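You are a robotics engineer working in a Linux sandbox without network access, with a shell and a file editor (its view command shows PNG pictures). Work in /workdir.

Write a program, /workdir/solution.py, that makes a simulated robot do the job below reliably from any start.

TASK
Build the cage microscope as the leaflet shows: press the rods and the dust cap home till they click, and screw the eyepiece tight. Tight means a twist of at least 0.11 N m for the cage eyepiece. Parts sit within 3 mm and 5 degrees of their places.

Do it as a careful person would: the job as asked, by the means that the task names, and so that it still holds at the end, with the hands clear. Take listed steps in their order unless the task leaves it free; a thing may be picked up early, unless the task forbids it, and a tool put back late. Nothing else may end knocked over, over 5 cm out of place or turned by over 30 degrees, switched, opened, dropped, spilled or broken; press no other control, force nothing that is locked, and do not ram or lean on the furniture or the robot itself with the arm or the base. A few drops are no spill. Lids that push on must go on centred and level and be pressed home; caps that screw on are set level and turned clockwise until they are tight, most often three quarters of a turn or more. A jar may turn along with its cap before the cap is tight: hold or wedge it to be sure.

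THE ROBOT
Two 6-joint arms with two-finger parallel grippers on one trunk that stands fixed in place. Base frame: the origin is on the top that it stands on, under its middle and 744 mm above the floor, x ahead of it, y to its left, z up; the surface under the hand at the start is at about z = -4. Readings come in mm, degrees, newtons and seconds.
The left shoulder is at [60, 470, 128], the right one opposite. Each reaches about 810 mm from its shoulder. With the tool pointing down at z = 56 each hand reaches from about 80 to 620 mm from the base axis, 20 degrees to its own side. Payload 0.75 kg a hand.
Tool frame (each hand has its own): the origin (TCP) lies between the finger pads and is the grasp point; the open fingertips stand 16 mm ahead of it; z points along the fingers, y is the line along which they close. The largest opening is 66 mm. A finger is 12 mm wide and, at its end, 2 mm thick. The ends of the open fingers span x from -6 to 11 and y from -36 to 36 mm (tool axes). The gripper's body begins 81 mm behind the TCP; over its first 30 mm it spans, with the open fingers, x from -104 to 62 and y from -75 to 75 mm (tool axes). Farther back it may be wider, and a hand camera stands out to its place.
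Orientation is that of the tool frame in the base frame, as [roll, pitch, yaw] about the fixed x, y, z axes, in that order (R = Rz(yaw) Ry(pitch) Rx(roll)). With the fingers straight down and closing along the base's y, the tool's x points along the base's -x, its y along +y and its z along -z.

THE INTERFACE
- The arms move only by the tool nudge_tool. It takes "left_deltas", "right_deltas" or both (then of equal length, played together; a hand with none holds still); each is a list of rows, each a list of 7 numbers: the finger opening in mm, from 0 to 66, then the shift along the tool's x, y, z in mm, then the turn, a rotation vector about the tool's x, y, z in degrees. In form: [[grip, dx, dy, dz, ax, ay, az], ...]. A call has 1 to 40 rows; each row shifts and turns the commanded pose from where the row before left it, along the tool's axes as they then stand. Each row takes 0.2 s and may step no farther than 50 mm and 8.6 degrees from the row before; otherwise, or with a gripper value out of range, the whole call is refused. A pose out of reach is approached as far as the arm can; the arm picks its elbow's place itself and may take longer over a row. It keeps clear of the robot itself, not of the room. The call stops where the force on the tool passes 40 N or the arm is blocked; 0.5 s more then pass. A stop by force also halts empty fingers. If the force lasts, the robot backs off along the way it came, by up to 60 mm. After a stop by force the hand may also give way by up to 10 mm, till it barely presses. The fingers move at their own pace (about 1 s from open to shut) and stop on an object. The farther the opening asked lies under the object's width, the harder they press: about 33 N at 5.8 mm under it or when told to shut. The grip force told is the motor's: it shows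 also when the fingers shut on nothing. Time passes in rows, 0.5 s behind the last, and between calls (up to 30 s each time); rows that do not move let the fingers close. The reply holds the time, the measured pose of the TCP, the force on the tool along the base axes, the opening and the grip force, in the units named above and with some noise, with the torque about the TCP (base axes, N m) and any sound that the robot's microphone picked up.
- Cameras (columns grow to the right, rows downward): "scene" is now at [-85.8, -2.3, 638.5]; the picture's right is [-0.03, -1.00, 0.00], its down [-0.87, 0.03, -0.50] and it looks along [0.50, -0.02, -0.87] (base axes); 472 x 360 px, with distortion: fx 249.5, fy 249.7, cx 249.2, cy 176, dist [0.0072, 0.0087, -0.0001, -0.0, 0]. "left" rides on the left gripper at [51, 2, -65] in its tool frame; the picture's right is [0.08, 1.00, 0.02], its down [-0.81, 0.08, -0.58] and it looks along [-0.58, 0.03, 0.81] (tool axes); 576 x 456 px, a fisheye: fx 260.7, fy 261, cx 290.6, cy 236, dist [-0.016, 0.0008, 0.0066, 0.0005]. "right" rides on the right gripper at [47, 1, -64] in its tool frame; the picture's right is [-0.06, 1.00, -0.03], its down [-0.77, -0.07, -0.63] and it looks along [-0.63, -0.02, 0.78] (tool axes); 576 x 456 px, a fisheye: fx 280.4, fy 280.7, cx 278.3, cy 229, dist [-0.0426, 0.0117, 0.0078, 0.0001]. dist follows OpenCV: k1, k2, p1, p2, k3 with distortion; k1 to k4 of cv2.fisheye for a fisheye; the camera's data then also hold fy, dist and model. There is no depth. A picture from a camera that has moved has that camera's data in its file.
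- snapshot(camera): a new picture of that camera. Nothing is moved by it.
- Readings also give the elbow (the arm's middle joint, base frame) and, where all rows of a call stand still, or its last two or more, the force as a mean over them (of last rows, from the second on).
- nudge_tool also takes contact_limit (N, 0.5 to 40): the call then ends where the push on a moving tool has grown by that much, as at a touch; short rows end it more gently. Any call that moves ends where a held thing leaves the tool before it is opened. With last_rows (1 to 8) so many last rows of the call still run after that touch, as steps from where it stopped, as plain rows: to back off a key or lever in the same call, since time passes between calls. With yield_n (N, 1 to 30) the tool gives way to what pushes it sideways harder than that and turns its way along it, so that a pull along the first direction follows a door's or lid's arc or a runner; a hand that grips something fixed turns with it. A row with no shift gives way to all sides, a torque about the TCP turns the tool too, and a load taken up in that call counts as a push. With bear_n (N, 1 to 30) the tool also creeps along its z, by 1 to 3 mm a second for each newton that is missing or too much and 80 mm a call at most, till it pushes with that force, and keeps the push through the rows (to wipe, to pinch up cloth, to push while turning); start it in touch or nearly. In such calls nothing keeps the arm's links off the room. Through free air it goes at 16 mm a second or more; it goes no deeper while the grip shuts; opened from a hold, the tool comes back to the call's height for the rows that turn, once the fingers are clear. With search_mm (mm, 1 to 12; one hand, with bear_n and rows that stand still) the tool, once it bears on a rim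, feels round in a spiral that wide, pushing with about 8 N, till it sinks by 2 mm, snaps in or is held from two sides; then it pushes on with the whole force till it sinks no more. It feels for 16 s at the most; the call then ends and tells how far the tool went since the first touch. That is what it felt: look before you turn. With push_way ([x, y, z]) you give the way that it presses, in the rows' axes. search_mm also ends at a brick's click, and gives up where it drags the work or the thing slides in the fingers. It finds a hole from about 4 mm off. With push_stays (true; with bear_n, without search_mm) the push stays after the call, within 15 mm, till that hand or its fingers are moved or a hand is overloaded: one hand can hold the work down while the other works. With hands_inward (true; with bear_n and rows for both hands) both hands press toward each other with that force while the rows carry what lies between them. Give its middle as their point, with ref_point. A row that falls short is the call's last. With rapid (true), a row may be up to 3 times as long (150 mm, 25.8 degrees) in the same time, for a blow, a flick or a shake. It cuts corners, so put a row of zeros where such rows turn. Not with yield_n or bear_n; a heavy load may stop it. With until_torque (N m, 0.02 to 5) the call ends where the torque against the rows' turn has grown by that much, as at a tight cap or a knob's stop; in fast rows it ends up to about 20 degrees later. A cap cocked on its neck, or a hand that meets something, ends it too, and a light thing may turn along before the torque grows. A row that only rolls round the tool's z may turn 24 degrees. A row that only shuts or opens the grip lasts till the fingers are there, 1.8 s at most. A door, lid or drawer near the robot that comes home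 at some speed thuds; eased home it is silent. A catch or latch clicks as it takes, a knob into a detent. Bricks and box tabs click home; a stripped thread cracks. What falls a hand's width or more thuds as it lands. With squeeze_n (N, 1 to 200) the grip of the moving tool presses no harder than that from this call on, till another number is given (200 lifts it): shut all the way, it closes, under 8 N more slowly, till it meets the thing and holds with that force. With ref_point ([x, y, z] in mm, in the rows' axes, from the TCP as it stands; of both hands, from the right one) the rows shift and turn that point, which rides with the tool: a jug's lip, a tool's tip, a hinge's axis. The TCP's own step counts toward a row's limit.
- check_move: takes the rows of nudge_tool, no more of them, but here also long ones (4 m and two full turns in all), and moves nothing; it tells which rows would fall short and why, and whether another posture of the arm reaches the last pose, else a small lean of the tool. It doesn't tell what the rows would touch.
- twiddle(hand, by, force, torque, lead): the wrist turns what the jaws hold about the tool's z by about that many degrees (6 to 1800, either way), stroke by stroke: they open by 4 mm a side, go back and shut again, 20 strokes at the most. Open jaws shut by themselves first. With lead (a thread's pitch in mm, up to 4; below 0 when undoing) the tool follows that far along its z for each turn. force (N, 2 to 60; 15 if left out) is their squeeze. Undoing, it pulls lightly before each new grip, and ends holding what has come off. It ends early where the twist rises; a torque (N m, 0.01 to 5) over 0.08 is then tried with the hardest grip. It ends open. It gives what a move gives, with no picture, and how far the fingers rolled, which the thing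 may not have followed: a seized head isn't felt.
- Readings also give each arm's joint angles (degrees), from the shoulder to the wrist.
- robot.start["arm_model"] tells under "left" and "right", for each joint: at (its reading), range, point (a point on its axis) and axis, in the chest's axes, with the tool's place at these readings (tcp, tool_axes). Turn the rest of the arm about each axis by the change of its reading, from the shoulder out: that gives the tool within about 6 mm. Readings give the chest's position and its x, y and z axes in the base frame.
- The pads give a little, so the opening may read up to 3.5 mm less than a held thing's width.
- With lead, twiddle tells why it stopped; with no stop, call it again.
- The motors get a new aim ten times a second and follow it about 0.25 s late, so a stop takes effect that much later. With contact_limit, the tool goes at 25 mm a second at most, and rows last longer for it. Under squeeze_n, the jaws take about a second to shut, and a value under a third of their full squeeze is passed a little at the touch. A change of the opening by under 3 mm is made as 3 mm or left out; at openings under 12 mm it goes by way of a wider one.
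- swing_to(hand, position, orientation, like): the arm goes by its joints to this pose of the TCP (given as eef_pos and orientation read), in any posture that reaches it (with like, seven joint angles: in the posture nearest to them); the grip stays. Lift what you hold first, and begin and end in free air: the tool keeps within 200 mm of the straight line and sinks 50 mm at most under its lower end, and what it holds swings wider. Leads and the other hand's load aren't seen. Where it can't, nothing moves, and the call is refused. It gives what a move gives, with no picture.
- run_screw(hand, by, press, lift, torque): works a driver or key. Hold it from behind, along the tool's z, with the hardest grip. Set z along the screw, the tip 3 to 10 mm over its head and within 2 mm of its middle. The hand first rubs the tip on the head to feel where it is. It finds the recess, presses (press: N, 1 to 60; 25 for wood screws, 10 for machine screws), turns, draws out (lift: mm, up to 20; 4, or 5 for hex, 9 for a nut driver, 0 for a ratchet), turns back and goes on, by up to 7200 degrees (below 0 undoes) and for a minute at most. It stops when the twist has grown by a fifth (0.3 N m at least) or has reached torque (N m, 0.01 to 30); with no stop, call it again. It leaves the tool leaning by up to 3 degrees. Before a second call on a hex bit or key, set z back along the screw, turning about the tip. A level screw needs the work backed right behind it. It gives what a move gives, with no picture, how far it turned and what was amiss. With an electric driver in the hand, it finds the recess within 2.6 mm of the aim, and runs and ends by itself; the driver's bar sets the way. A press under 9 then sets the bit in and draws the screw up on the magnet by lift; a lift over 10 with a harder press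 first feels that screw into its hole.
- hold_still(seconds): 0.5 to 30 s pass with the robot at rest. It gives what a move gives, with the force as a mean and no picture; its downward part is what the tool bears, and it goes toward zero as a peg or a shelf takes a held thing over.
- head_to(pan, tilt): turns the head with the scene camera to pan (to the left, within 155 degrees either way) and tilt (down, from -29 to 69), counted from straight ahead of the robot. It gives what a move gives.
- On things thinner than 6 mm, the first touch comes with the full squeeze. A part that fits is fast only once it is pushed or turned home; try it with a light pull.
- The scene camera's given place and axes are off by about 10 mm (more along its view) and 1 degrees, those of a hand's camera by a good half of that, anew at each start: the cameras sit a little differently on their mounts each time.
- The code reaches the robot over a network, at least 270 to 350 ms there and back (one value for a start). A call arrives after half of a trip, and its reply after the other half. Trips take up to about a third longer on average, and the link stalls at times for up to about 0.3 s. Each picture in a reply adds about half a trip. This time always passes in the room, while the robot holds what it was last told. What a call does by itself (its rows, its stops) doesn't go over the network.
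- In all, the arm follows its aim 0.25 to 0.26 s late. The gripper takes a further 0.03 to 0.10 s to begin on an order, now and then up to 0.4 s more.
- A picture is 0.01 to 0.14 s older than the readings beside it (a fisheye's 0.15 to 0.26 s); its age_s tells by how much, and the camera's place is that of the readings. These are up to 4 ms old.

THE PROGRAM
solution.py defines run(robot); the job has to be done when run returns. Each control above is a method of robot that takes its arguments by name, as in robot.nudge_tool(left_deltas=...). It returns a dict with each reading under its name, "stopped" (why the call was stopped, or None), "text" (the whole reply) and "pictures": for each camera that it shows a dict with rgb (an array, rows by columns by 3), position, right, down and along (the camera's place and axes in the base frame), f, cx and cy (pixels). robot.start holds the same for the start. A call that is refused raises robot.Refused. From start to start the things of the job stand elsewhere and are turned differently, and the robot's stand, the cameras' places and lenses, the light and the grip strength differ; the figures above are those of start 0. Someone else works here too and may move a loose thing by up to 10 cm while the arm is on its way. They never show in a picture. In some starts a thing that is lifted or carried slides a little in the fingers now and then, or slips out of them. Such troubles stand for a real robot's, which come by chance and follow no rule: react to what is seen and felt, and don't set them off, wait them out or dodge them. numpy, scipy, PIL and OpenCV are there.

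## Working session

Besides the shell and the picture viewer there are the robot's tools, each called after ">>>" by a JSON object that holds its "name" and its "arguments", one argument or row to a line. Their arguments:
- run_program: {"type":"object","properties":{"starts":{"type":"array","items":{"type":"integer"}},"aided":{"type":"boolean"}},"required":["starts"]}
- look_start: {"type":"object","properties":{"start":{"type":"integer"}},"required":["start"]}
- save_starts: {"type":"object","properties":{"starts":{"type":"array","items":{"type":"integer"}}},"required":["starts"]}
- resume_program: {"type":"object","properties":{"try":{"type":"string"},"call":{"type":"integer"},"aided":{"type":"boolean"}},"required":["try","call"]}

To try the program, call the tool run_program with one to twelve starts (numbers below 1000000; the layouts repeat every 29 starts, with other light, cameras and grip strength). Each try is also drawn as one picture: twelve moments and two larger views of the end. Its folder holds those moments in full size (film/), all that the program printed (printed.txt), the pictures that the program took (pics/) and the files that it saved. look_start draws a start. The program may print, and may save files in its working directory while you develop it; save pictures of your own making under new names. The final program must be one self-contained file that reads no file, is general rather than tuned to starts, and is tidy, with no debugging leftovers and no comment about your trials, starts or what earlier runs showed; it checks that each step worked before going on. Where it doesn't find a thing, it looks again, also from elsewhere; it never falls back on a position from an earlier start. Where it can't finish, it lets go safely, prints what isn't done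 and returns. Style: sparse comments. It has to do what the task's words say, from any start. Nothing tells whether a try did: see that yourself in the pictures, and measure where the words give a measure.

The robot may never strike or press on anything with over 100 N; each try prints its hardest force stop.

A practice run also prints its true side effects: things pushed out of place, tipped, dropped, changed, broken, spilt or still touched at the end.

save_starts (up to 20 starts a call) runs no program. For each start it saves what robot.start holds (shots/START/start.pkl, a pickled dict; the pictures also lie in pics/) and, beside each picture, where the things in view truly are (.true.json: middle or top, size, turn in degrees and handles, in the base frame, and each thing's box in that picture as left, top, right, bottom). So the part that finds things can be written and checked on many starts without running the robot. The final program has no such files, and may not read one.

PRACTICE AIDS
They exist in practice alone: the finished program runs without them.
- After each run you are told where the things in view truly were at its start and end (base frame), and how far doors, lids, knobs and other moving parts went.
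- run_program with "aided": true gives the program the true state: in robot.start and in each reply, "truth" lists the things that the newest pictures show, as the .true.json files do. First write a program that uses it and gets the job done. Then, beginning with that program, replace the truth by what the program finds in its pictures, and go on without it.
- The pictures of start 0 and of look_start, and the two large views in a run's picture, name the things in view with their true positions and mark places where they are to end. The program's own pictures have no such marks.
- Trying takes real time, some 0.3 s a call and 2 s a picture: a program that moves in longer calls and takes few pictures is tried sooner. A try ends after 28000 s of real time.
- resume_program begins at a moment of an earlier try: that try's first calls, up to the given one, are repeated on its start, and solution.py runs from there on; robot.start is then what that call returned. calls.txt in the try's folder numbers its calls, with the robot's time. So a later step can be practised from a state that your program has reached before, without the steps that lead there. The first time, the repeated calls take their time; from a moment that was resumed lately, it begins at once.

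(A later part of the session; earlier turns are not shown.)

View /workdir/v/a.png

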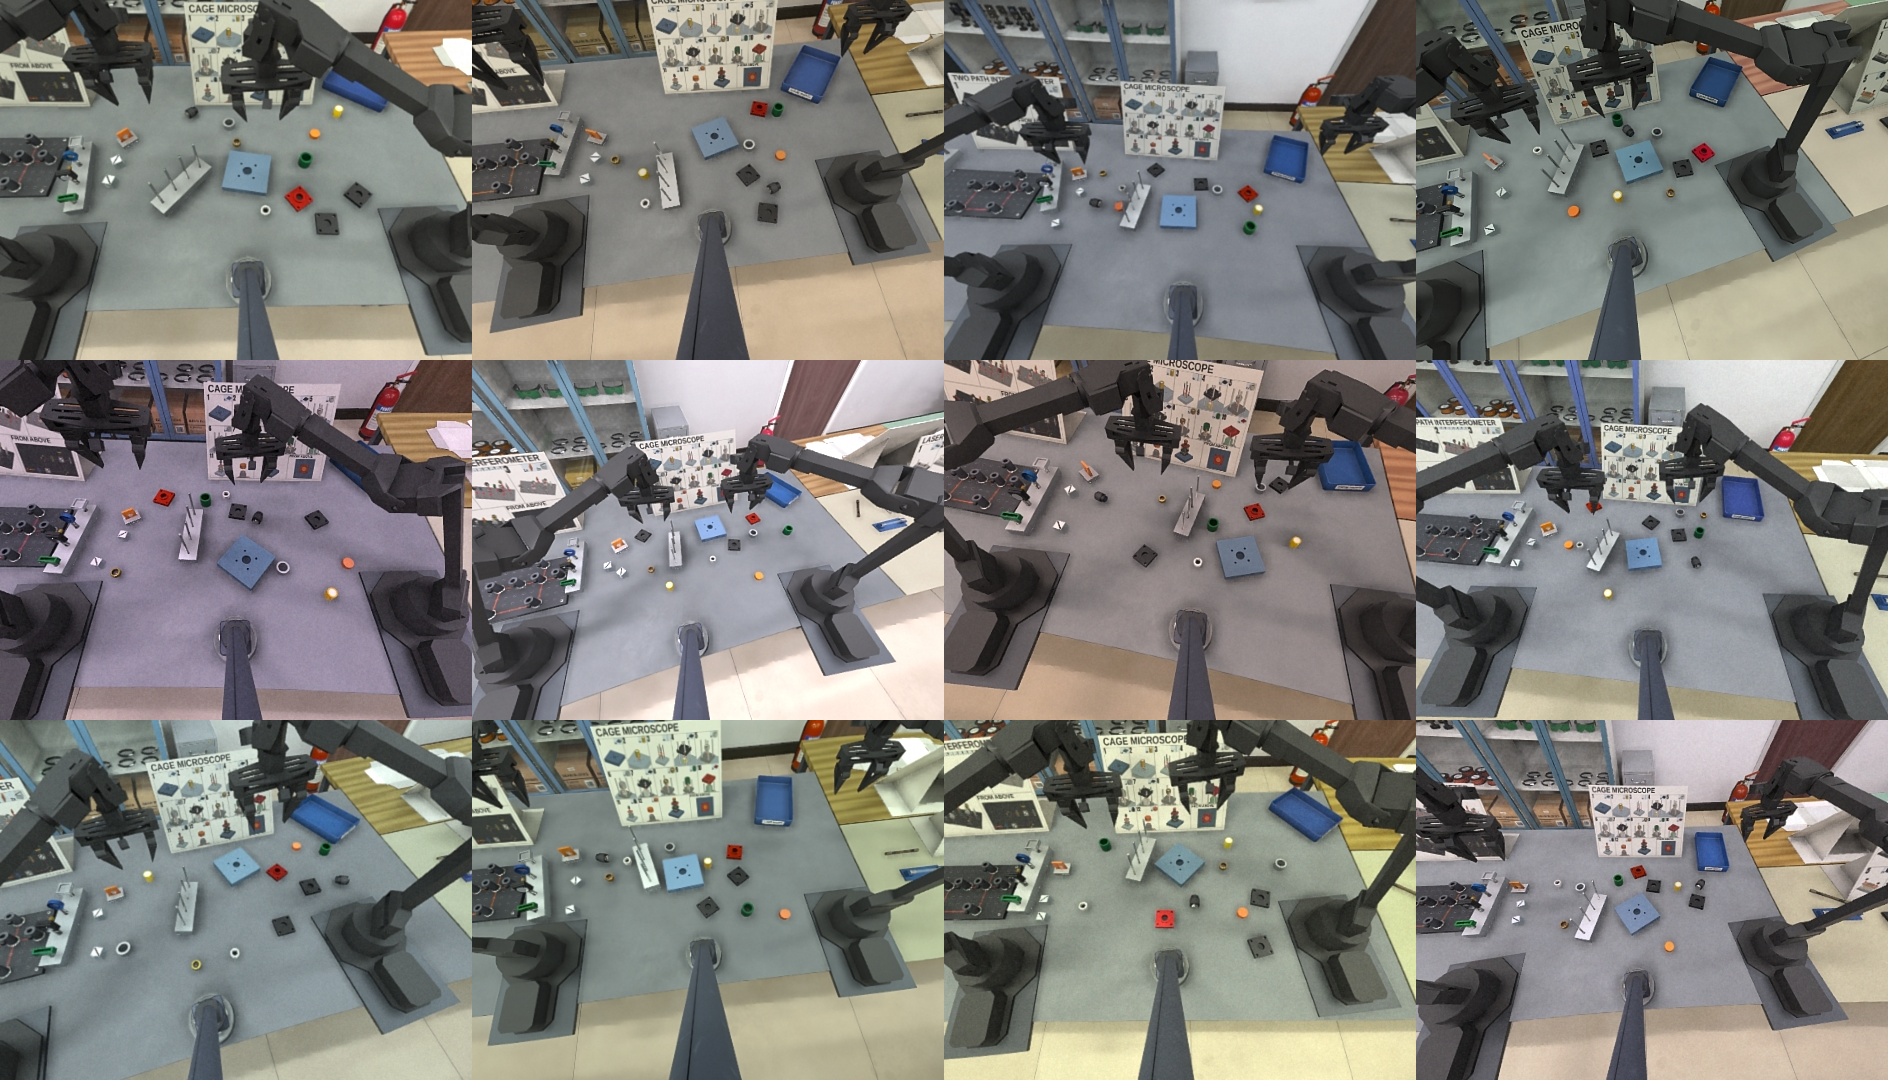

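View /workdir/v/b.png

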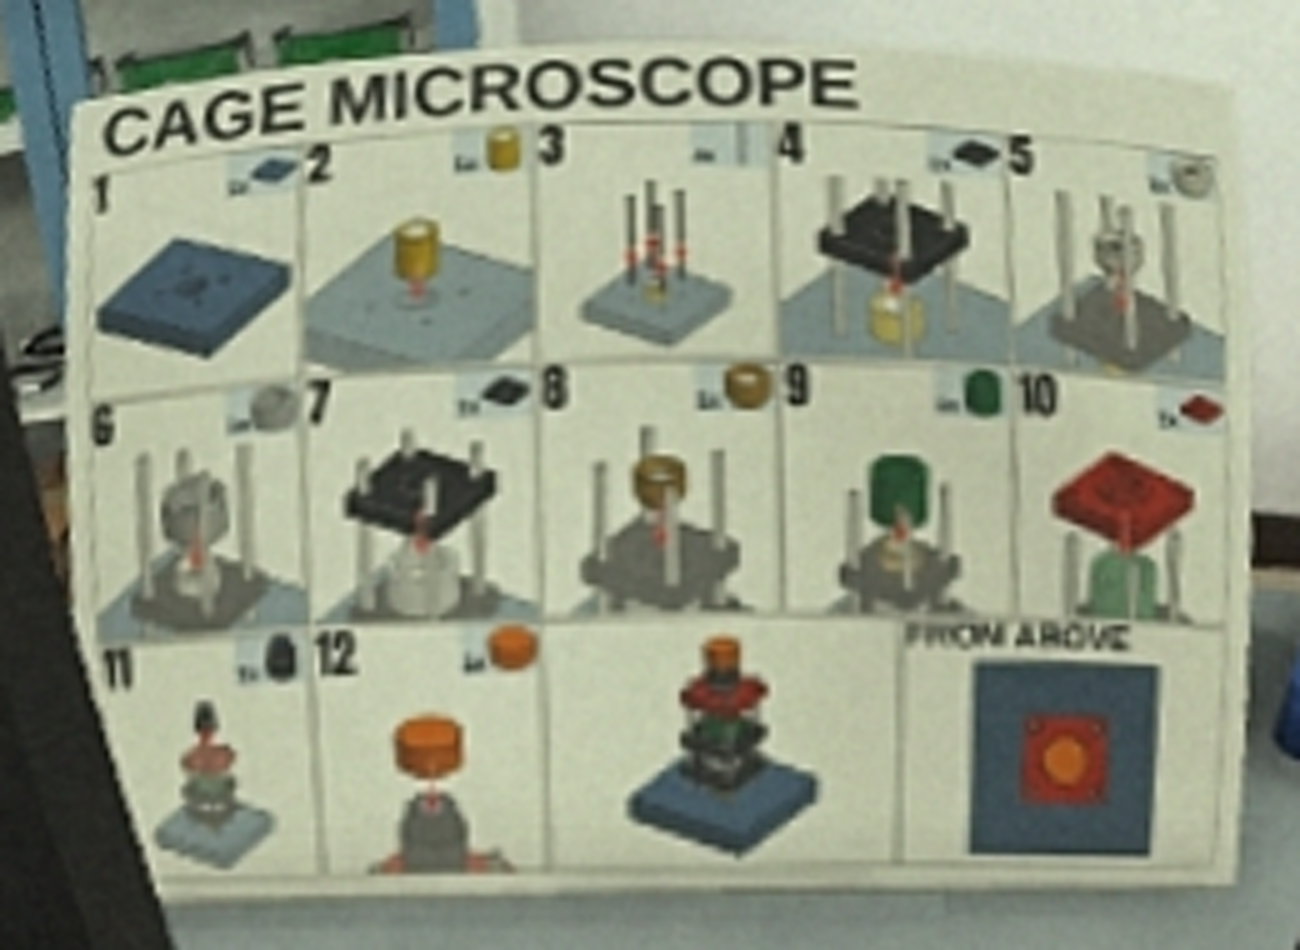

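```bash
cd /workdir; cat > tools/scale.py <<'E'
import json,pickle,numpy as np
from scipy.spatial.transform import Rotation as Ro
for s in range(40):
    th={}
    for c in ('scene','left','right'):
        for t in json.load(open(f'shots/{s}/pics/000_{c}.true.json'))['things']:
            th[t['name']]=t
    d=pickle.load(open(f'shots/{s}/start.pkl','rb'))
    o=''
    for h in ('left','right'):
        R=Ro.from_euler('xyz',d[h+'_orientation'],degrees=True).as_matrix();p=d['pictures'][h]
        o+=f" {np.round(R.T@(p['position']-d[h+'_eef_pos'])).astype(int)} {np.round(R.T@p['along'],2)} f{p['f']:.0f}"
    if s<14 or s>28 and s<33: print(s,th['cage base']['size'][0],th['cage rod']['size'][2],th['cage plate']['size'][0],th['cage eyepiece']['size'][2],th['cage base']['foot_top_z'][0],o,d['pictures']['scene']['f'],d['head pan, tilt'])
E
python3 tools/scale.py
cat > solution.py <<'E'
import numpy as np, time, pickle
from scipy.spatial.transform import Rotation as Ro
def run(robot):
    def show(tag,r):
        print(tag, r['time_s'], r['right_eef_pos'], r['right_orientation'], r['right_contact_force'], r['right_opening'], r['stopped'], list(r.get('pictures',{})), round(time.time()-t0,1))
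    t0=time.time()
    print([m for m in dir(robot) if not m.startswith('_')])
    print(robot.start.keys())
    print(robot.start['truth'][:2] if isinstance(robot.start['truth'],list) else robot.start['truth'])
    r=robot.nudge_tool(right_deltas=[[66,0,0,0,0,0,0]]); show('zero',r)
    print(r['text']); print(r.keys())
    for i in range(3):
        r=robot.nudge_tool(right_deltas=[[66,0,0,0,0,0,0]]); show('zero',r)
    r=robot.nudge_tool(right_deltas=[[66,0,0,40,0,0,0]]*3); show('down120',r)
    r=robot.hold_still(seconds=1); show('hold',r)
    r=robot.nudge_tool(right_deltas=[[66,0,0,0,0,0,0]]); show('zero',r)
    for i in range(8):
        r=robot.nudge_tool(right_deltas=[[66,1,0,0,0,0,0]]); show('x+1',r)
    for i in range(8):
        r=robot.nudge_tool(right_deltas=[[66,-1,0,0,0,0,0]]); show('x-1',r)
    for i in range(8):
        r=robot.nudge_tool(right_deltas=[[66,0,1,0,0,0,0]]); show('y+1',r)
    for i in range(8):
        r=robot.nudge_tool(right_deltas=[[66,0,-1,0,0,0,0]]); show('y-1',r)
    for i in range(8):
        r=robot.nudge_tool(right_deltas=[[66,0,0,-2,0,0,0]]); show('z-2',r)
    for i in range(8):
        r=robot.nudge_tool(right_deltas=[[66,0,0,2,0,0,0]]); show('z+2',r)
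    r=robot.snapshot(camera='right'); print(r['text'], r.keys(), time.time()-t0)
    r=robot.check_move(right_deltas=[[66,-500,0,2,0,0,0]]); print(r)
    r=robot.head_to(pan=0,tilt=60); show('head',r)
E
```

```text
0 124.0 133.0 56.0 41.0 -4.0  [ 51   3 -65] [-0.58  0.03  0.81] f261 [ 47   2 -65] [-0.63 -0.02  0.78] f280 249.5 [-1.8, 60.0]
1 123.0 131.0 55.0 41.0 -4.0  [ 43   3 -63] [-0.63 -0.01  0.78] f271 [ 50  -3 -65] [-0.52 -0.05  0.85] f256 213.7 [-9.1, 68.8]
2 123.0 132.0 56.0 41.0 -5.0  [ 55   4 -65] [-0.54  0.    0.84] f248 [ 52   9 -64] [-0.53  0.02  0.85] f272 202.8 [1.2, 51.4]
3 125.0 133.0 56.0 42.0 -3.0  [ 50  -2 -67] [-0.61  0.    0.79] f269 [ 52   8 -67] [-0.56 -0.09  0.82] f267 212.6 [-21.7, 62.8]
4 123.0 131.0 55.0 41.0 -7.0  [ 48   1 -68] [-0.57  0.1   0.81] f258 [ 48  10 -64] [-0.61 -0.05  0.79] f277 233.5 [-1.4, 59.6]
5 115.0 123.0 52.0 38.0 -5.0  [ 50   0 -68] [-0.51 -0.01  0.86] f239 [ 55   1 -66] [-0.53 -0.09  0.84] f254 183.1 [-10.7, 56.6]
6 112.0 120.0 50.0 37.0 -5.0  [ 51  -1 -63] [-0.59  0.06  0.8 ] f256 [ 52  -1 -67] [-0.55  0.02  0.84] f270 242.3 [6.4, 61.1]
7 114.0 122.0 51.0 38.0 -2.0  [ 52   0 -66] [-0.59 -0.02  0.81] f276 [ 48   6 -65] [-0.54  0.04  0.84] f288 208.1 [0.9, 56.5]
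8 120.0 128.0 54.0 40.0 -8.0  [ 51  -8 -63] [-0.56  0.09  0.83] f278 [ 50   2 -66] [-0.58 -0.04  0.82] f284 233.6 [-19.3, 56.5]
9 125.0 134.0 56.0 42.0 -4.0  [ 45  -5 -63] [-0.54 -0.04  0.84] f284 [ 50  10 -63] [-0.58 -0.03  0.81] f266 201.4 [-7.2, 67.6]
10 123.0 131.0 55.0 41.0 -5.0  [ 54  -6 -65] [-0.51  0.1   0.86] f260 [ 49   5 -67] [-0.58 -0.06  0.81] f262 211.9 [-6.8, 64.6]
11 128.0 137.0 58.0 43.0 -1.0  [ 51   2 -62] [-0.63 -0.02  0.77] f254 [ 46   9 -65] [-0.61 -0.06  0.79] f256 178.5 [-8.7, 58.8]
12 112.0 120.0 51.0 37.0 -6.0  [ 46  -1 -66] [-0.64 -0.03  0.77] f282 [ 52   6 -65] [-0.5  -0.    0.86] f283 206.3 [-5.1, 63.4]
13 120.0 128.0 54.0 40.0 -2.0  [ 45  -2 -63] [-0.58 -0.02  0.81] f258 [ 45   3 -63] [-0.58 -0.03  0.81] f274 227.3 [1.0, 60.3]
29 124.0 133.0 56.0 41.0 -4.0  [ 53   2 -63] [-0.51  0.06  0.86] f276 [ 48   5 -66] [-0.51  0.01  0.86] f275 192.4 [-5.2, 61.6]
30 123.0 131.0 55.0 41.0 -4.0  [ 45   1 -63] [-0.52  0.09  0.85] f264 [ 45   5 -65] [-0.61  0.03  0.79] f254 200.6 [0.0, 68.8]
31 123.0 132.0 56.0 41.0 -5.0  [ 46  -4 -64] [-0.55  0.08  0.83] f286 [ 48   8 -65] [-0.58 -0.01  0.81] f273 240.8 [6.2, 56.4]
32 125.0 133.0 56.0 42.0 -3.0  [ 47   3 -64] [-0.57  0.05  0.82] f274 [ 46  10 -63] [-0.53  0.01  0.85] f276 176.4 [0.5, 53.3]
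```

>>> {"name": "run_program", "arguments": {
  "starts": [0],
  "aided": true
}}

```text
start 0: the program ran to its end; ended at 62 s after 58 calls; force stops 0; side effects: none; picture: runs/004_start0/film.png
truly, at the start (base frame, mm): cage base middle [292.0, -13.0, 9.0], turned 78.0 degrees; lamp puck middle [513.0, -328.0, 12.0], turned 165.0 degrees; cage plate middle [130.0, -213.0, 3.0], turned 85.0 degrees; target cell middle [173.0, -55.0, 6.0], turned 25.0 degrees; short spacer tube middle [480.0, 37.0, 7.0], turned -81.0 degrees; cage plate middle [209.0, -318.0, 3.0], turned 131.0 degrees; objective cell middle [404.0, 14.0, 6.0], turned -140.0 degrees; long spacer tube middle [324.0, -186.0, 13.0], turned -116.0 degrees; head plate middle [206.0, -151.0, 5.0], turned 122.0 degrees; cage rod middle [205.0, 215.0, 67.0], turned -163.0 degrees; cage rod middle [239.0, 184.0, 67.0], turned 69.0 degrees; cage rod middle [274.0, 153.0, 67.0], turned 59.0 degrees; cage rod middle [309.0, 122.0, 67.0], turned 88.0 degrees; cage eyepiece middle [534.0, 163.0, 12.0], turned -51.0 degrees; dust cap middle [428.0, -236.0, 4.0], turned 103.0 degrees; rod stand middle [257.0, 168.0, 11.0], turned -132.0 degrees
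truly, at the end (base frame, mm): cage base middle [292.0, -13.0, 9.0], turned 78.0 degrees; lamp puck middle [513.0, -328.0, 12.0], turned 165.0 degrees; cage plate middle [130.0, -213.0, 3.0], turned 85.0 degrees; target cell middle [173.0, -55.0, 6.0], turned 25.0 degrees; short spacer tube middle [480.0, 37.0, 7.0], turned -81.0 degrees; cage plate middle [209.0, -318.0, 3.0], turned 131.0 degrees; objective cell middle [404.0, 14.0, 6.0], turned -140.0 degrees; long spacer tube middle [324.0, -186.0, 13.0], turned -116.0 degrees; head plate middle [206.0, -151.0, 5.0], turned 122.0 degrees; cage rod middle [205.0, 215.0, 67.0], turned -163.0 degrees; cage rod middle [239.0, 184.0, 67.0], turned 69.0 degrees; cage rod middle [274.0, 153.0, 67.0], turned 59.0 degrees; cage rod middle [309.0, 122.0, 67.0], turned 88.0 degrees; cage eyepiece middle [534.0, 163.0, 12.0], turned -51.0 degrees; dust cap middle [428.0, -236.0, 4.0], turned 103.0 degrees; rod stand middle [257.0, 168.0, 11.0], turned -132.0 degrees
e reaches the last pose from here)', 'right hand would fall short': 'row 1 (row 1: the arm is stretched; short by 339.0 mm and 0.0 degrees; no clear posture reaches the last pose from here)', 'truth': [{'name': 'cage base', 'centre': [292.0, -13.0, 9.0], 'size': [124.0, 124.0, 25.0], 'yaw': 78.0, 'tilt': 0, 'foot_top_z': [-4.0, 21.0]}, {'name': 'lamp puck', 'centre': [513.0, -328.0, 12.0], 'size': [26.0, 26.0, 31.0], 'yaw': 165.0, 'tilt': 0, 'foot_top_z': [-4.0, 28.0]}, {'name': 'cage plate', 'centre': [130.0, -213.0, 3.0], 'size': [56.0, 56.0, 12.0], 'yaw': 85.0, 'tilt': 0, 'foot_top_z': [-4.0, 9.0]}, {'name': 'target cell', 'centre': [173.0, -55.0, 6.0], 'size': [26.0, 26.0, 19.0], 'yaw': 25.0, 'tilt': 0, 'foot_top_z': [-4.0, 15.0]}, {'name': 'short spacer tube',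 'centre': [480.0, 37.0, 7.0], 'size': [37.0, 37.0, 21.0], 'yaw': -81.0, 'tilt': 0, 'foot_top_z': [-4.0, 17.0]}, {'name': 'cage plate', 'centre': [209.0, -318.0, 3.0], 'size': [56.0, 56.0, 12.0], 'yaw': 131.0, 'tilt': 0, 'foot_top_z': [-4.0, 9.0]}, {'name': 'objective cell', 'centre': [404.0, 14.0, 6.0], 'size': [26.0, 26.0, 19.0], 'yaw': -140.0, 'tilt': 0, 'foot_top_z': [-4.0, 15.0]}, {'name': 'long spacer tube', 'centre': [324.0, -186.0, 13.0], 'size': [37.0, 37.0, 33.0], 'yaw': -116.0, 'tilt': 0, 'foot_top_z': [-4.0, 30.0]}, {'name': 'head plate', 'centre': [206.0, -151.0, 5.0], 'size': [56.0, 56.0, 18.0], 'yaw': 122.0, 'tilt': 0, 'foot_top_z': [-4.0, 14.0]}, {'name': 'cage rod', 'centre': [205.0, 215.0, 67.0], 'size': [6.0, 6.0, 133.0], 'yaw': -163.0, 'tilt': 0, 'foot_top_z': [1.0, 133.0]}, {'name': 'cage rod', 'centre': [239.0, 184.0, 67.0], 'size': [6.0, 6.0, 133.0], 'yaw': 69.0, 'tilt': 0, 'foot_top_z': [1.0, 133.0]}, {'name': 'cage rod', 'centre': [274.0, 153.0, 67.0], 'size': [6.0, 6.0, 133.0], 'yaw': 59.0, 'tilt': 0, 'foot_top_z': [1.0, 133.0]}, {'name': 'cage rod', 'centre': [309.0, 122.0, 67.0], 'size': [6.0, 6.0, 133.0], 'yaw': 88.0, 'tilt': 0, 'foot_top_z': [1.0, 133.0]}, {'name': 'cage eyepiece', 'centre': [534.0, 163.0, 12.0], 'size': [31.0, 31.0, 41.0], 'yaw': -51.0, 'tilt': 90, 'foot_top_z': [-4.0, 28.0]}, {'name': 'dust cap', 'centre': [428.0, -236.0, 4.0], 'size': [32.0, 32.0, 15.0], 'yaw': 103.0, 'tilt': 0, 'foot_top_z': [-4.0, 11.0]}, {'name': 'rod stand', 'centre': [257.0, 168.0, 11.0], 'size': [52.0, 181.0, 29.0], 'yaw': -132.0, 'tilt': 0, 'foot_top_z': [-4.0, 25.0]}], 'pictures': {}}
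head 61.4 [277.7, -57.3, 143.5] [-178.6, -0.8, -179.2] [2.5, 6.4, 1.4] 66.0 None [] 26.6
```

```bash
cd /workdir; ls runs/004_start0 runs/004_start0/*/ | head -60; cut -c1-420 runs/004_start0/printed.txt; head -5 runs/004_start0/calls.txt
```

```text
runs/004_start0:
calls.txt
film
film.png
pics
printed.txt
solution.py

runs/004_start0/film/:
00_0s.png
01_6s.png
02_11s.png
03_16s.png
04_21s.png
05_27s.png
06_37s.png
07_42s.png
08_48s.png
09_53s.png
10_58s.png
11_62s.png

runs/004_start0/pics/:
000_left.json
000_left.png
000_right.json
000_right.png
000_scene.json
000_scene.png
067_right.json
067_right.png
['Refused', 'start']
dict_keys(['stopped', 'text', 'time_s', 'left_eef_pos', 'left_orientation', 'left_contact_force', 'left_wrist_torque', 'left_opening', 'left_gripper_force', 'left_joint angles', 'left_elbow', 'right_eef_pos', 'right_orientation', 'right_contact_force', 'right_wrist_torque', 'right_opening', 'right_gripper_force', 'right_joint angles', 'right_elbow', 'chest position', 'chest axes', 'head pan, tilt', 'truth', 'pictures
[{'name': 'cage base', 'centre': [292.0, -13.0, 9.0], 'size': [124.0, 124.0, 25.0], 'yaw': 78.0, 'tilt': 0, 'foot_top_z': [-4.0, 21.0]}, {'name': 'lamp puck', 'centre': [513.0, -328.0, 12.0], 'size': [26.0, 26.0, 31.0], 'yaw': 165.0, 'tilt': 0, 'foot_top_z': [-4.0, 28.0]}]
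zero 0.9 [280.7, -56.7, 265.6] [-178.9, -0.8, -179.4] [1.8, 3.8, 3.2] 66.0 None [] 0.4
time_s: 0.9
left_eef_pos: [349.4, 230.1, 254.3]
left_orientation: [179.4, -0.7, 179.8]
left_contact_force: [2.1, -2.3, 2.4]
left_mean force: [1.95, -2.17, 1.61]
left_wrist_torque: [0.03, 0.05, 0.0]
left_opening: 66.0
left_gripper_force: 0.2
left_joint angles: [39.6, 4.1, 0.0, 80.0, 0.0, 96.9, 39.4]
left_elbow: [121.7, 417.9, 423.0]
right_eef_pos: [280.7, -56.7, 265.6]
right_orientation: [-178.9, -0.8, -179.4]
right_contact_force: [1.8, 3.8, 3.2]
right_mean force: [0.86, 3.04, 1.98]
right_wrist_torque: [-0.09, -0.01, -0.02]
right_opening: 66.0
right_gripper_force: 0.1
right_joint angles: [61.8, 27.1, 0.0, 44.0, 0.2, 110.3, 61.2]
right_elbow: [148.9, -303.0, 368.1]
right joints allow a turn about the tool's z of: [110.0, -230.0]
chest position: [0.0, 0.0, 127.9]
chest axes: [[1.0, 0.0, 0.0], [0.0, 1.0, 0.0], [0.0, 0.0, 1.0]]
head pan, tilt: [-1.8, 60.0]
dict_keys(['stopped', 'text', 'time_s', 'left_eef_pos', 'left_orientation', 'left_contact_force', 'left_mean force', 'left_wrist_torque', 'left_opening', 'left_gripper_force', 'left_joint angles', 'left_elbow', 'right_eef_pos', 'right_orientation', 'right_contact_force', 'right_mean force', 'right_wrist_torque', 'right_opening', 'right_gripper_force', 'right_joint angles', 'right_elbow', "right joints allow a turn ab
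zero 2.0 [280.7, -56.7, 265.6] [-178.9, -0.8, -179.4] [1.8, 2.2, 2.4] 66.0 None [] 0.8
zero 3.0 [280.7, -56.7, 265.6] [-178.9, -0.8, -179.4] [2.0, 2.9, 2.0] 66.0 None [] 1.2
zero 4.1 [280.7, -56.7, 265.6] [-178.9, -0.8, -179.4] [0.7, 3.2, 2.1] 66.0 None [] 1.5
down120 5.6 [280.5, -56.1, 145.0] [-178.7, -0.8, -179.3] [3.0, 5.4, 1.9] 66.0 None [] 2.1
hold 7.4 [280.3, -56.2, 143.9] [-178.7, -0.8, -179.3] [2.9, 5.5, 1.6] 66.0 None [] 3.0
zero 8.5 [280.3, -56.2, 143.9] [-178.7, -0.8, -179.3] [2.5, 5.7, 1.3] 66.0 None [] 3.3
x+1 9.5 [279.8, -57.2, 142.2] [-178.5, -0.9, -179.3] [3.0, 7.5, 1.6] 66.0 None [] 3.7
x+1 10.6 [279.5, -57.9, 140.9] [-178.4, -1.0, -179.3] [4.5, 7.4, 1.2] 66.0 None [] 4.1
x+1 11.8 [279.1, -59.0, 139.7] [-178.3, -1.0, -179.3] [3.6, 7.8, 1.8] 66.0 None [] 4.7
x+1 12.8 [279.1, -59.1, 139.6] [-178.3, -1.0, -179.4] [4.2, 7.5, 0.1] 66.0 None [] 5.1
x+1 13.9 [278.9, -59.0, 140.7] [-178.4, -0.9, -179.5] [5.3, 8.4, 0.7] 66.0 None [] 5.5
x+1 14.9 [277.3, -59.9, 140.2] [-178.3, -1.0, -179.5] [4.9, 7.6, 1.6] 66.0 None [] 5.9
x+1 15.9 [276.4, -60.6, 140.0] [-178.3, -1.0, -179.5] [4.3, 7.6, -0.5] 66.0 None [] 6.3
x+1 17.0 [275.0, -60.0, 139.6] [-178.3, -1.0, -179.5] [4.6, 6.9, 1.0] 66.0 None [] 6.9
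x-1 18.1 [274.5, -60.1, 139.8] [-178.3, -1.0, -179.5] [2.0, 2.5, -0.2] 66.0 None [] 7.3
x-1 19.2 [274.5, -60.1, 139.8] [-178.2, -1.0, -179.5] [1.7, 4.3, -1.2] 66.0 None [] 7.7
x-1 20.2 [274.3, -60.4, 140.0] [-178.2, -1.0, -179.5] [0.8, 1.6, -1.4] 66.0 None [] 8.1
x-1 21.3 [274.2, -60.6, 140.0] [-178.1, -1.0, -179.5] [0.2, 0.0, -2.2] 66.0 None [] 8.5
x-1 22.4 [274.2, -60.6, 140.0] [-178.1, -1.0, -179.5] [-1.9, -1.2, -2.5] 66.0 None [] 9.1
x-1 23.5 [274.6, -60.2, 141.1] [-178.2, -1.0, -179.3] [-2.6, -3.0, -2.0] 66.0 None [] 9.5
x-1 24.5 [274.7, -60.1, 141.2] [-178.2, -1.0, -179.3] [-2.5, -3.8, -2.2] 66.0 None [] 9.9
x-1 25.6 [275.4, -60.7, 141.3] [-178.2, -1.0, -179.2] [-1.7, -2.4, -1.2] 66.0 None [] 10.3
y+1 26.6 [276.2, -59.5, 142.9] [-178.5, -0.9, -179.2] [-2.1, -5.1, -2.6] 66.0 None [] 10.7
y+1 27.7 [276.5, -58.3, 145.4] [-178.7, -0.7, -179.2] [-3.4, -6.7, -1.8] 66.0 None [] 11.3
y+1 28.7 [276.5, -58.2, 145.9] [-178.8, -0.7, -179.2] [-3.6, -7.4, -2.1] 66.0 None [] 11.7
y+1 29.8 [277.0, -57.3, 146.5] [-178.8, -0.7, -179.2] [-4.1, -7.4, -1.8] 66.0 None [] 12.1
y+1 30.8 [277.0, -57.3, 146.4] [-178.8, -0.7, -179.2] [-4.1, -6.3, -1.5] 66.0 None [] 12.5
y+1 31.9 [277.6, -56.0, 146.6] [-178.8, -0.7, -179.2] [-3.4, -7.2, -1.9] 66.0 None [] 13.0
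y+1 32.9 [278.2, -55.2, 146.7] [-178.8, -0.7, -179.2] [-4.1, -8.0, -2.2] 66.0 None [] 13.6
y+1 33.9 [278.5, -54.3, 147.1] [-178.9, -0.7, -179.2] [-4.4, -7.7, -2.2] 66.0 None [] 14.1
y-1 35.0 [278.5, -54.4, 147.1] [-178.9, -0.7, -179.2] [-1.8, -5.0, -1.2] 66.0 None [] 14.5
y-1 36.1 [278.6, -54.4, 147.1] [-178.9, -0.7, -179.2] [-0.6, -0.8, 0.7] 66.0 None [] 14.9
y-1 37.1 [278.7, -54.0, 147.1] [-179.0, -0.6, -179.2] [0.8, 1.5, 1.5] 66.0 None [] 15.3
y-1 38.2 [278.9, -53.9, 147.1] [-179.0, -0.6, -179.2] [1.7, 3.9, 1.8] 66.0 None [] 15.9
y-1 39.2 [278.5, -54.6, 145.6] [-178.9, -0.7, -179.2] [1.8, 5.3, 2.4] 66.0 None [] 16.4
y-1 40.3 [278.2, -55.3, 144.2] [-178.7, -0.8, -179.2] [3.5, 6.1, 2.1] 66.0 None [] 16.7
y-1 41.3 [277.6, -56.2, 142.3] [-178.5, -0.9, -179.2] [3.3, 7.6, 0.7] 66.0 None [] 17.1
y-1 42.3 [277.1, -57.3, 139.9] [-178.3, -1.0, -179.2] [3.3, 9.0, 1.3] 66.0 None [] 17.6
z-2 43.4 [277.1, -57.8, 140.1] [-178.2, -1.0, -179.2] [2.0, 5.3, -0.1] 66.0 None [] 18.2
z-2 44.4 [276.9, -59.2, 140.0] [-177.8, -1.2, -179.2] [0.1, 1.3, -3.5] 66.0 None [] 18.6
z-2 45.4 [276.3, -59.9, 141.1] [-177.7, -1.3, -179.3] [-0.3, 1.5, -3.2] 66.0 None [] 19.0
z-2 46.5 [276.2, -60.0, 142.6] [-177.6, -1.3, -179.2] [-0.6, -0.1, -3.2] 66.0 None [] 19.4
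z-2 47.5 [276.1, -60.0, 144.9] [-177.6, -1.4, -179.2] [-0.1, 0.3, -3.2] 66.0 None [] 19.8
z-2 48.5 [276.3, -59.9, 146.8] [-177.6, -1.4, -179.2] [-0.9, 0.1, -3.3] 66.0 None [] 20.4
z-2 49.6 [276.4, -59.6, 149.5] [-177.6, -1.3, -179.2] [0.2, 0.6, -3.2] 66.0 None [] 20.8
z-2 50.7 [276.5, -59.5, 151.2] [-177.6, -1.3, -179.3] [-1.3, 0.2, -3.5] 66.0 None [] 21.2
z+2 51.8 [276.8, -59.2, 152.2] [-177.9, -1.2, -179.2] [1.5, 3.6, -0.7] 66.0 None [] 21.6
z+2 52.8 [277.3, -58.0, 152.4] [-178.2, -1.0, -179.2] [2.8, 6.6, 1.4] 66.0 None [] 22.1
z+2 53.9 [277.5, -57.6, 151.8] [-178.4, -0.9, -179.2] [4.0, 8.2, 1.6] 66.0 None [] 22.7
z+2 54.9 [277.9, -57.5, 150.5] [-178.5, -0.9, -179.2] [4.1, 7.8, 2.0] 66.0 None [] 23.1
z+2 55.9 [277.7, -57.4, 148.9] [-178.5, -0.8, -179.2] [2.9, 7.5, 2.3] 66.0 None [] 23.5
z+2 56.9 [277.8, -57.1, 147.7] [-178.6, -0.8, -179.2] [3.2, 6.9, 0.8] 66.0 None [] 24.0
z+2 58.0 [277.7, -57.3, 146.1] [-178.6, -0.8, -179.2] [2.7, 6.7, 1.2] 66.0 None [] 24.4
z+2 59.0 [277.7, -57.3, 143.6] [-178.6, -0.8, -179.2] [1.5, 5.6, 2.0] 66.0 None [] 25.0
taken dict_keys(['stopped', 'text', 'taken', 'truth', 'pictures']) 25.769277572631836
{'stopped': None, 'text': 'right hand would fall short: row 1 (row 1: the arm is stretched; short by 339.0 mm and 0.0 degrees; no clear posture reaches the last pose from here)', 'right hand would fall short': 'row 1 (row 1: the arm is stretched; short by 339.0 mm and 0.0 degrees; no clear posture reaches the last pose from here)', 'truth': [{'name': 'cage base', 'centre': [292.0, -13.0, 9.0], 'size': [124.0, 124.0, 
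head 61.4 [277.7, -57.3, 143.5] [-178.6, -0.8, -179.2] [2.5, 6.4, 1.4] 66.0 None [] 26.6
1 0.9 s nudge_tool
2 2.0 s nudge_tool
3 3.0 s nudge_tool
4 4.1 s nudge_tool
5 5.6 s nudge_tool
```

View /workdir/runs/004_start0/film.png

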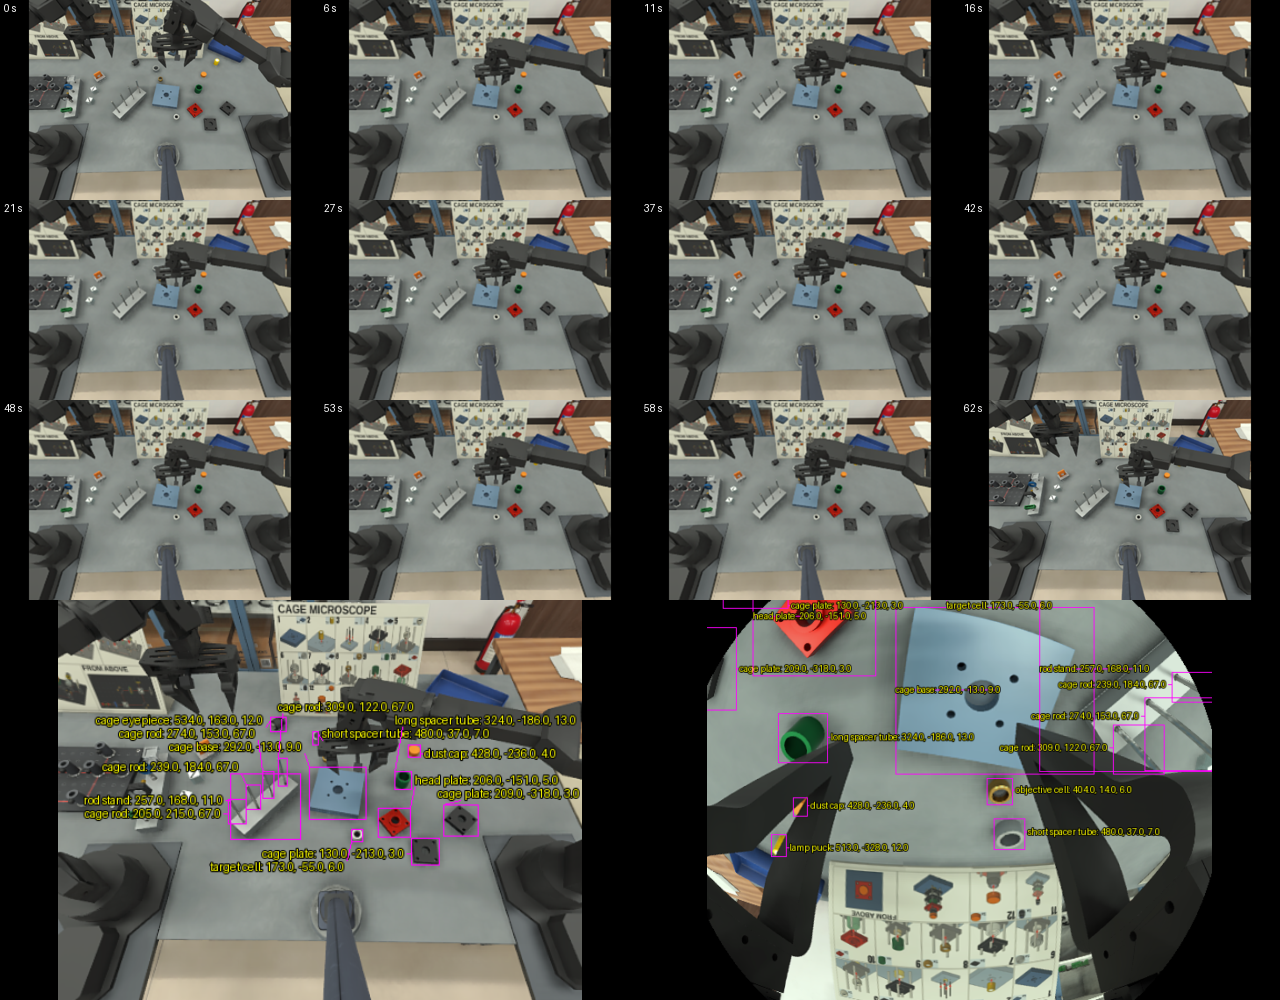

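View /workdir/runs/004_start0/pics/067_right.png

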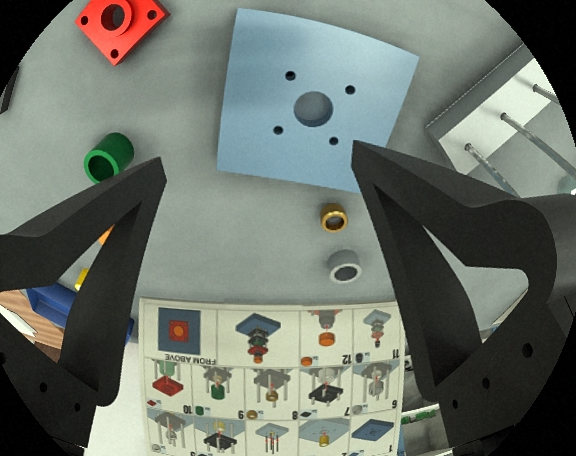

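```bash
cd /workdir; mkdir -p src exp; cat > exp/lib0.py <<'E'
import numpy as np, time, pickle, cv2
from scipy.spatial.transform import Rotation as Ro

class Log:
    def __init__(s, robot):
        s.r=robot; s.start=robot.start; s.Refused=robot.Refused; s.n=0
        s.f=open('log.pkl','wb'); s.dump('start',{},robot.start)
    def dump(s,name,kw,rep):
        rep=dict(rep)
        rep['pictures']={c:{**p,'rgb':cv2.imencode('.png',p['rgb'])[1]} for c,p in rep.get('pictures',{}).items()}
        pickle.dump((s.n,name,kw,rep),s.f); s.f.flush()
    def note(s,tag,**kw): pickle.dump((s.n,'note:'+tag,kw,{}),s.f); s.f.flush()
    def __getattr__(s,name):
        def call(**kw):
            rep=getattr(s.r,name)(**kw); s.n+=1; s.dump(name,kw,rep); return rep
        return call

def pose(p,R):
    T=np.eye(4); T[:3,:3]=R; T[:3,3]=p; return T
def rot(v): return Ro.from_rotvec(v,degrees=True).as_matrix()
DOWN=np.diag([-1.,1,-1])
def down(yaw,lean=0): return rot([0,0,yaw])@rot([0,-lean,0])@DOWN
class Arm:
    def __init__(s,robot,h):
        s.robot=robot; s.h=h; s.read(robot.start); s.cmd=s.T.copy(); s.grip=66
    def read(s,r):
        s.last=r; h=s.h
        s.T=pose(r[h+'_eef_pos'],Ro.from_euler('xyz',r[h+'_orientation'],degrees=True).as_matrix())
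    def rows(s,G,step=40,ang=8,T0=None):
        T0=s.cmd if T0 is None else T0
        d=G[:3,3]-T0[:3,3]; w=Ro.from_matrix(G[:3,:3]@T0[:3,:3].T).as_rotvec(degrees=True)
        n=max(1,int(np.ceil(max(np.linalg.norm(d)/step,np.linalg.norm(w)/ang))))
        out=[];P=T0
        for i in range(1,n+1):
            Q=pose(T0[:3,3]+d*i/n,rot(w*i/n)@T0[:3,:3]); D=np.linalg.inv(P)@Q
            out.append([float(s.grip),*map(float,D[:3,3]),*map(float,Ro.from_matrix(D[:3,:3]).as_rotvec(degrees=True))]); P=Q
        return out
    def go(s,G,wait=2,step=40,ang=8,**kw):
        rows=s.rows(G,step,ang)+[[float(s.grip),0,0,0,0,0,0]]*wait
        for i in range(0,len(rows),40):
            r=s.robot.nudge_tool(**{s.h+'_deltas':rows[i:i+40]},**kw); s.read(r)
            if r['stopped']: print('stopped',r['stopped']); break
        s.cmd=G.copy(); s.robot.note('cmd',h=s.h,T=s.cmd); return r
    def snap(s,tag=''):
        s.robot.note('snap',what=tag)
        return s.robot.snapshot(camera=s.h)['pictures'][s.h]
E
cat > exp/e1.py <<'E'
def run(robot):
    robot=Log(robot); L=Arm(robot,'left'); R=Arm(robot,'right')
    th=robot.start['truth']
    L.go(pose([330,470,260],down(0)))
    R.go(pose([330,-470,260],down(0)))
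    for g in (66,50,35,20,12,6,0,66):
        R.grip=g; R.go(R.cmd,wait=5); R.snap('grip%d'%g)
    robot.head_to(pan=0,tilt=62); robot.snapshot(camera='scene')
    for t in th:
        c=np.array(t['centre'])
        if t['name'] in('cage rod','rod stand','cage parts tray'): continue
        A=R if c[1]<0 else L
        if t['name']=='cage eyepiece': R.go(pose([330,-470,260],down(0)))
        O=L if A is R else R
        O.go(pose([330,470 if O is L else -470,260],down(0)))
        sh=np.array([60,-470 if A is R else 470]); yaw=np.degrees(np.arctan2(*(c[:2]-sh)[::-1]))
        A.go(pose([c[0],c[1],200],down(yaw,10)))
        A.go(pose([c[0],c[1],t['foot_top_z'][1]+35],down(yaw,0)),wait=4); A.snap(t['name'])
        A.go(pose([c[0],c[1],t['foot_top_z'][1]+30],down(yaw,25)),wait=4); A.snap(t['name'])
        if t['name']=='cage eyepiece':
            for dy in (-60,60,100,150):
                A.go(pose([c[0],c[1],t['foot_top_z'][1]+35],down(yaw+dy,0)),wait=4); A.snap(t['name'])
        A.go(pose([c[0],c[1],200],down(yaw,10)))
    L.go(pose([330,470,260],down(0)))
    R.go(pose([480,-100,250],down(0,20)))
    R.go(pose([500,-40,130],down(0,30)),wait=4); R.snap('leaflet')
    R.go(pose([530,-40,130],down(0,40)),wait=4); R.snap('leaflet')
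    R.go(pose([330,-470,260],down(0)))
    L.go(pose([205,215,260],down(-60)))
    L.go(pose([205,215,170],down(-60)),wait=4); L.snap('rod')
    L.go(pose([205,215,170],down(-130)),wait=4); L.snap('rod')
    L.go(pose([205,215,260],down(-60)))
E
cat exp/lib0.py exp/e1.py > solution.py
cat > tools/lg.py <<'E'
import pickle,cv2,numpy as np,glob,os
def find(run):
    if os.path.isdir(str(run)): return run
    return sorted(glob.glob(f'/workdir/runs/{int(run):03d}_*'))[0]
def load(run):
    p=glob.glob(find(run)+'/**/log.pkl',recursive=True)[0]; out=[]
    with open(p,'rb') as f:
        while True:
            try: out.append(pickle.load(f))
            except Exception: break
    return out
def dec(p): 
    return {**p,'rgb':cv2.imdecode(p['rgb'],1)} if p['rgb'].ndim<3 else p
def sheet(ims,cols,path,labels=None):
    h=max(i.shape[0] for i in ims);w=max(i.shape[1] for i in ims);rows=-(-len(ims)//cols)
    M=np.zeros((rows*h,cols*w,3),np.uint8)
    for k,i in enumerate(ims):
        y,x=k//cols*h,k%cols*w; M[y:y+i.shape[0],x:x+i.shape[1]]=i if i.ndim==3 else i[...,None]
        if labels:
            cv2.putText(M,str(labels[k]),(x+3,y+14),0,0.45,(0,0,0),3); cv2.putText(M,str(labels[k]),(x+3,y+14),0,0.45,(255,255,0),1)
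    cv2.imwrite(path,M[...,::-1])
E
```

```text
(no output)
```

>>> {"name": "run_program", "arguments": {
  "starts": [0],
  "aided": true
}}

```text
start 0: the program ran to its end; ended at 225 s after 119 calls; force stops 0; side effects: none; picture: runs/005_start0/film.png
truly, at the start (base frame, mm): cage base middle [292.0, -13.0, 9.0], turned 78.0 degrees; lamp puck middle [513.0, -328.0, 12.0], turned 165.0 degrees; cage plate middle [130.0, -213.0, 3.0], turned 85.0 degrees; target cell middle [173.0, -55.0, 6.0], turned 25.0 degrees; short spacer tube middle [480.0, 37.0, 7.0], turned -81.0 degrees; cage plate middle [209.0, -318.0, 3.0], turned 131.0 degrees; objective cell middle [404.0, 14.0, 6.0], turned -140.0 degrees; long spacer tube middle [324.0, -186.0, 13.0], turned -116.0 degrees; head plate middle [206.0, -151.0, 5.0], turned 122.0 degrees; cage rod middle [205.0, 215.0, 67.0], turned -163.0 degrees; cage rod middle [239.0, 184.0, 67.0], turned 69.0 degrees; cage rod middle [274.0, 153.0, 67.0], turned 59.0 degrees; cage rod middle [309.0, 122.0, 67.0], turned 88.0 degrees; cage eyepiece middle [534.0, 163.0, 12.0], turned -51.0 degrees; dust cap middle [428.0, -236.0, 4.0], turned 103.0 degrees; rod stand middle [257.0, 168.0, 11.0], turned -132.0 degrees
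truly, at the end (base frame, mm): cage base middle [292.0, -13.0, 9.0], turned 78.0 degrees; lamp puck middle [513.0, -328.0, 12.0], turned 165.0 degrees; cage plate middle [130.0, -213.0, 3.0], turned 85.0 degrees; target cell middle [173.0, -55.0, 6.0], turned 25.0 degrees; short spacer tube middle [480.0, 37.0, 7.0], turned -81.0 degrees; cage plate middle [209.0, -318.0, 3.0], turned 131.0 degrees; objective cell middle [404.0, 14.0, 6.0], turned -140.0 degrees; long spacer tube middle [324.0, -186.0, 13.0], turned -116.0 degrees; head plate middle [206.0, -151.0, 5.0], turned 122.0 degrees; cage rod middle [205.0, 215.0, 67.0], turned -163.0 degrees; cage rod middle [239.0, 184.0, 67.0], turned 69.0 degrees; cage rod middle [274.0, 153.0, 67.0], turned 59.0 degrees; cage rod middle [309.0, 122.0, 67.0], turned 88.0 degrees; cage eyepiece middle [534.0, 163.0, 12.0], turned -51.0 degrees; dust cap middle [428.0, -236.0, 4.0], turned 103.0 degrees; rod stand middle [257.0, 168.0, 11.0], turned -132.0 degrees
```

```bash
cd /workdir; ls runs/005_start0; cat > tools/t1.py <<'E'
import sys; sys.path.insert(0,'tools')
from lg import *
L=load(5); tag=''; S=[]
for n,name,kw,r in L:
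    if name=='note:snap': tag=kw['what']
    if name=='snapshot': S.append((tag,dec(list(r['pictures'].values())[0])))
print([(i,t) for i,(t,p) in enumerate(S)])
sheet([p['rgb'] for t,p in S[1:7]],3,'v/a.png',[t for t,p in S[1:7]])
Q=S[9:35]
sheet([p['rgb'][0:230,150:430] for t,p in Q],6,'v/b.png',[t for t,p in Q])
E
python3 tools/t1.py
```

```text
calls.txt
film
film.png
log.pkl
pics
printed.txt
solution.py
[(0, 'grip66'), (1, 'grip50'), (2, 'grip35'), (3, 'grip20'), (4, 'grip12'), (5, 'grip6'), (6, 'grip0'), (7, 'grip66'), (8, 'grip66'), (9, 'cage base'), (10, 'cage base'), (11, 'lamp puck'), (12, 'lamp puck'), (13, 'cage plate'), (14, 'cage plate'), (15, 'target cell'), (16, 'target cell'), (17, 'short spacer tube'), (18, 'short spacer tube'), (19, 'cage plate'), (20, 'cage plate'), (21, 'objective cell'), (22, 'objective cell'), (23, 'long spacer tube'), (24, 'long spacer tube'), (25, 'head plate'), (26, 'head plate'), (27, 'cage eyepiece'), (28, 'cage eyepiece'), (29, 'cage eyepiece'), (30, 'cage eyepiece'), (31, 'cage eyepiece'), (32, 'cage eyepiece'), (33, 'dust cap'), (34, 'dust cap'), (35, 'leaflet'), (36, 'leaflet'), (37, 'rod'), (38, 'rod')]
```

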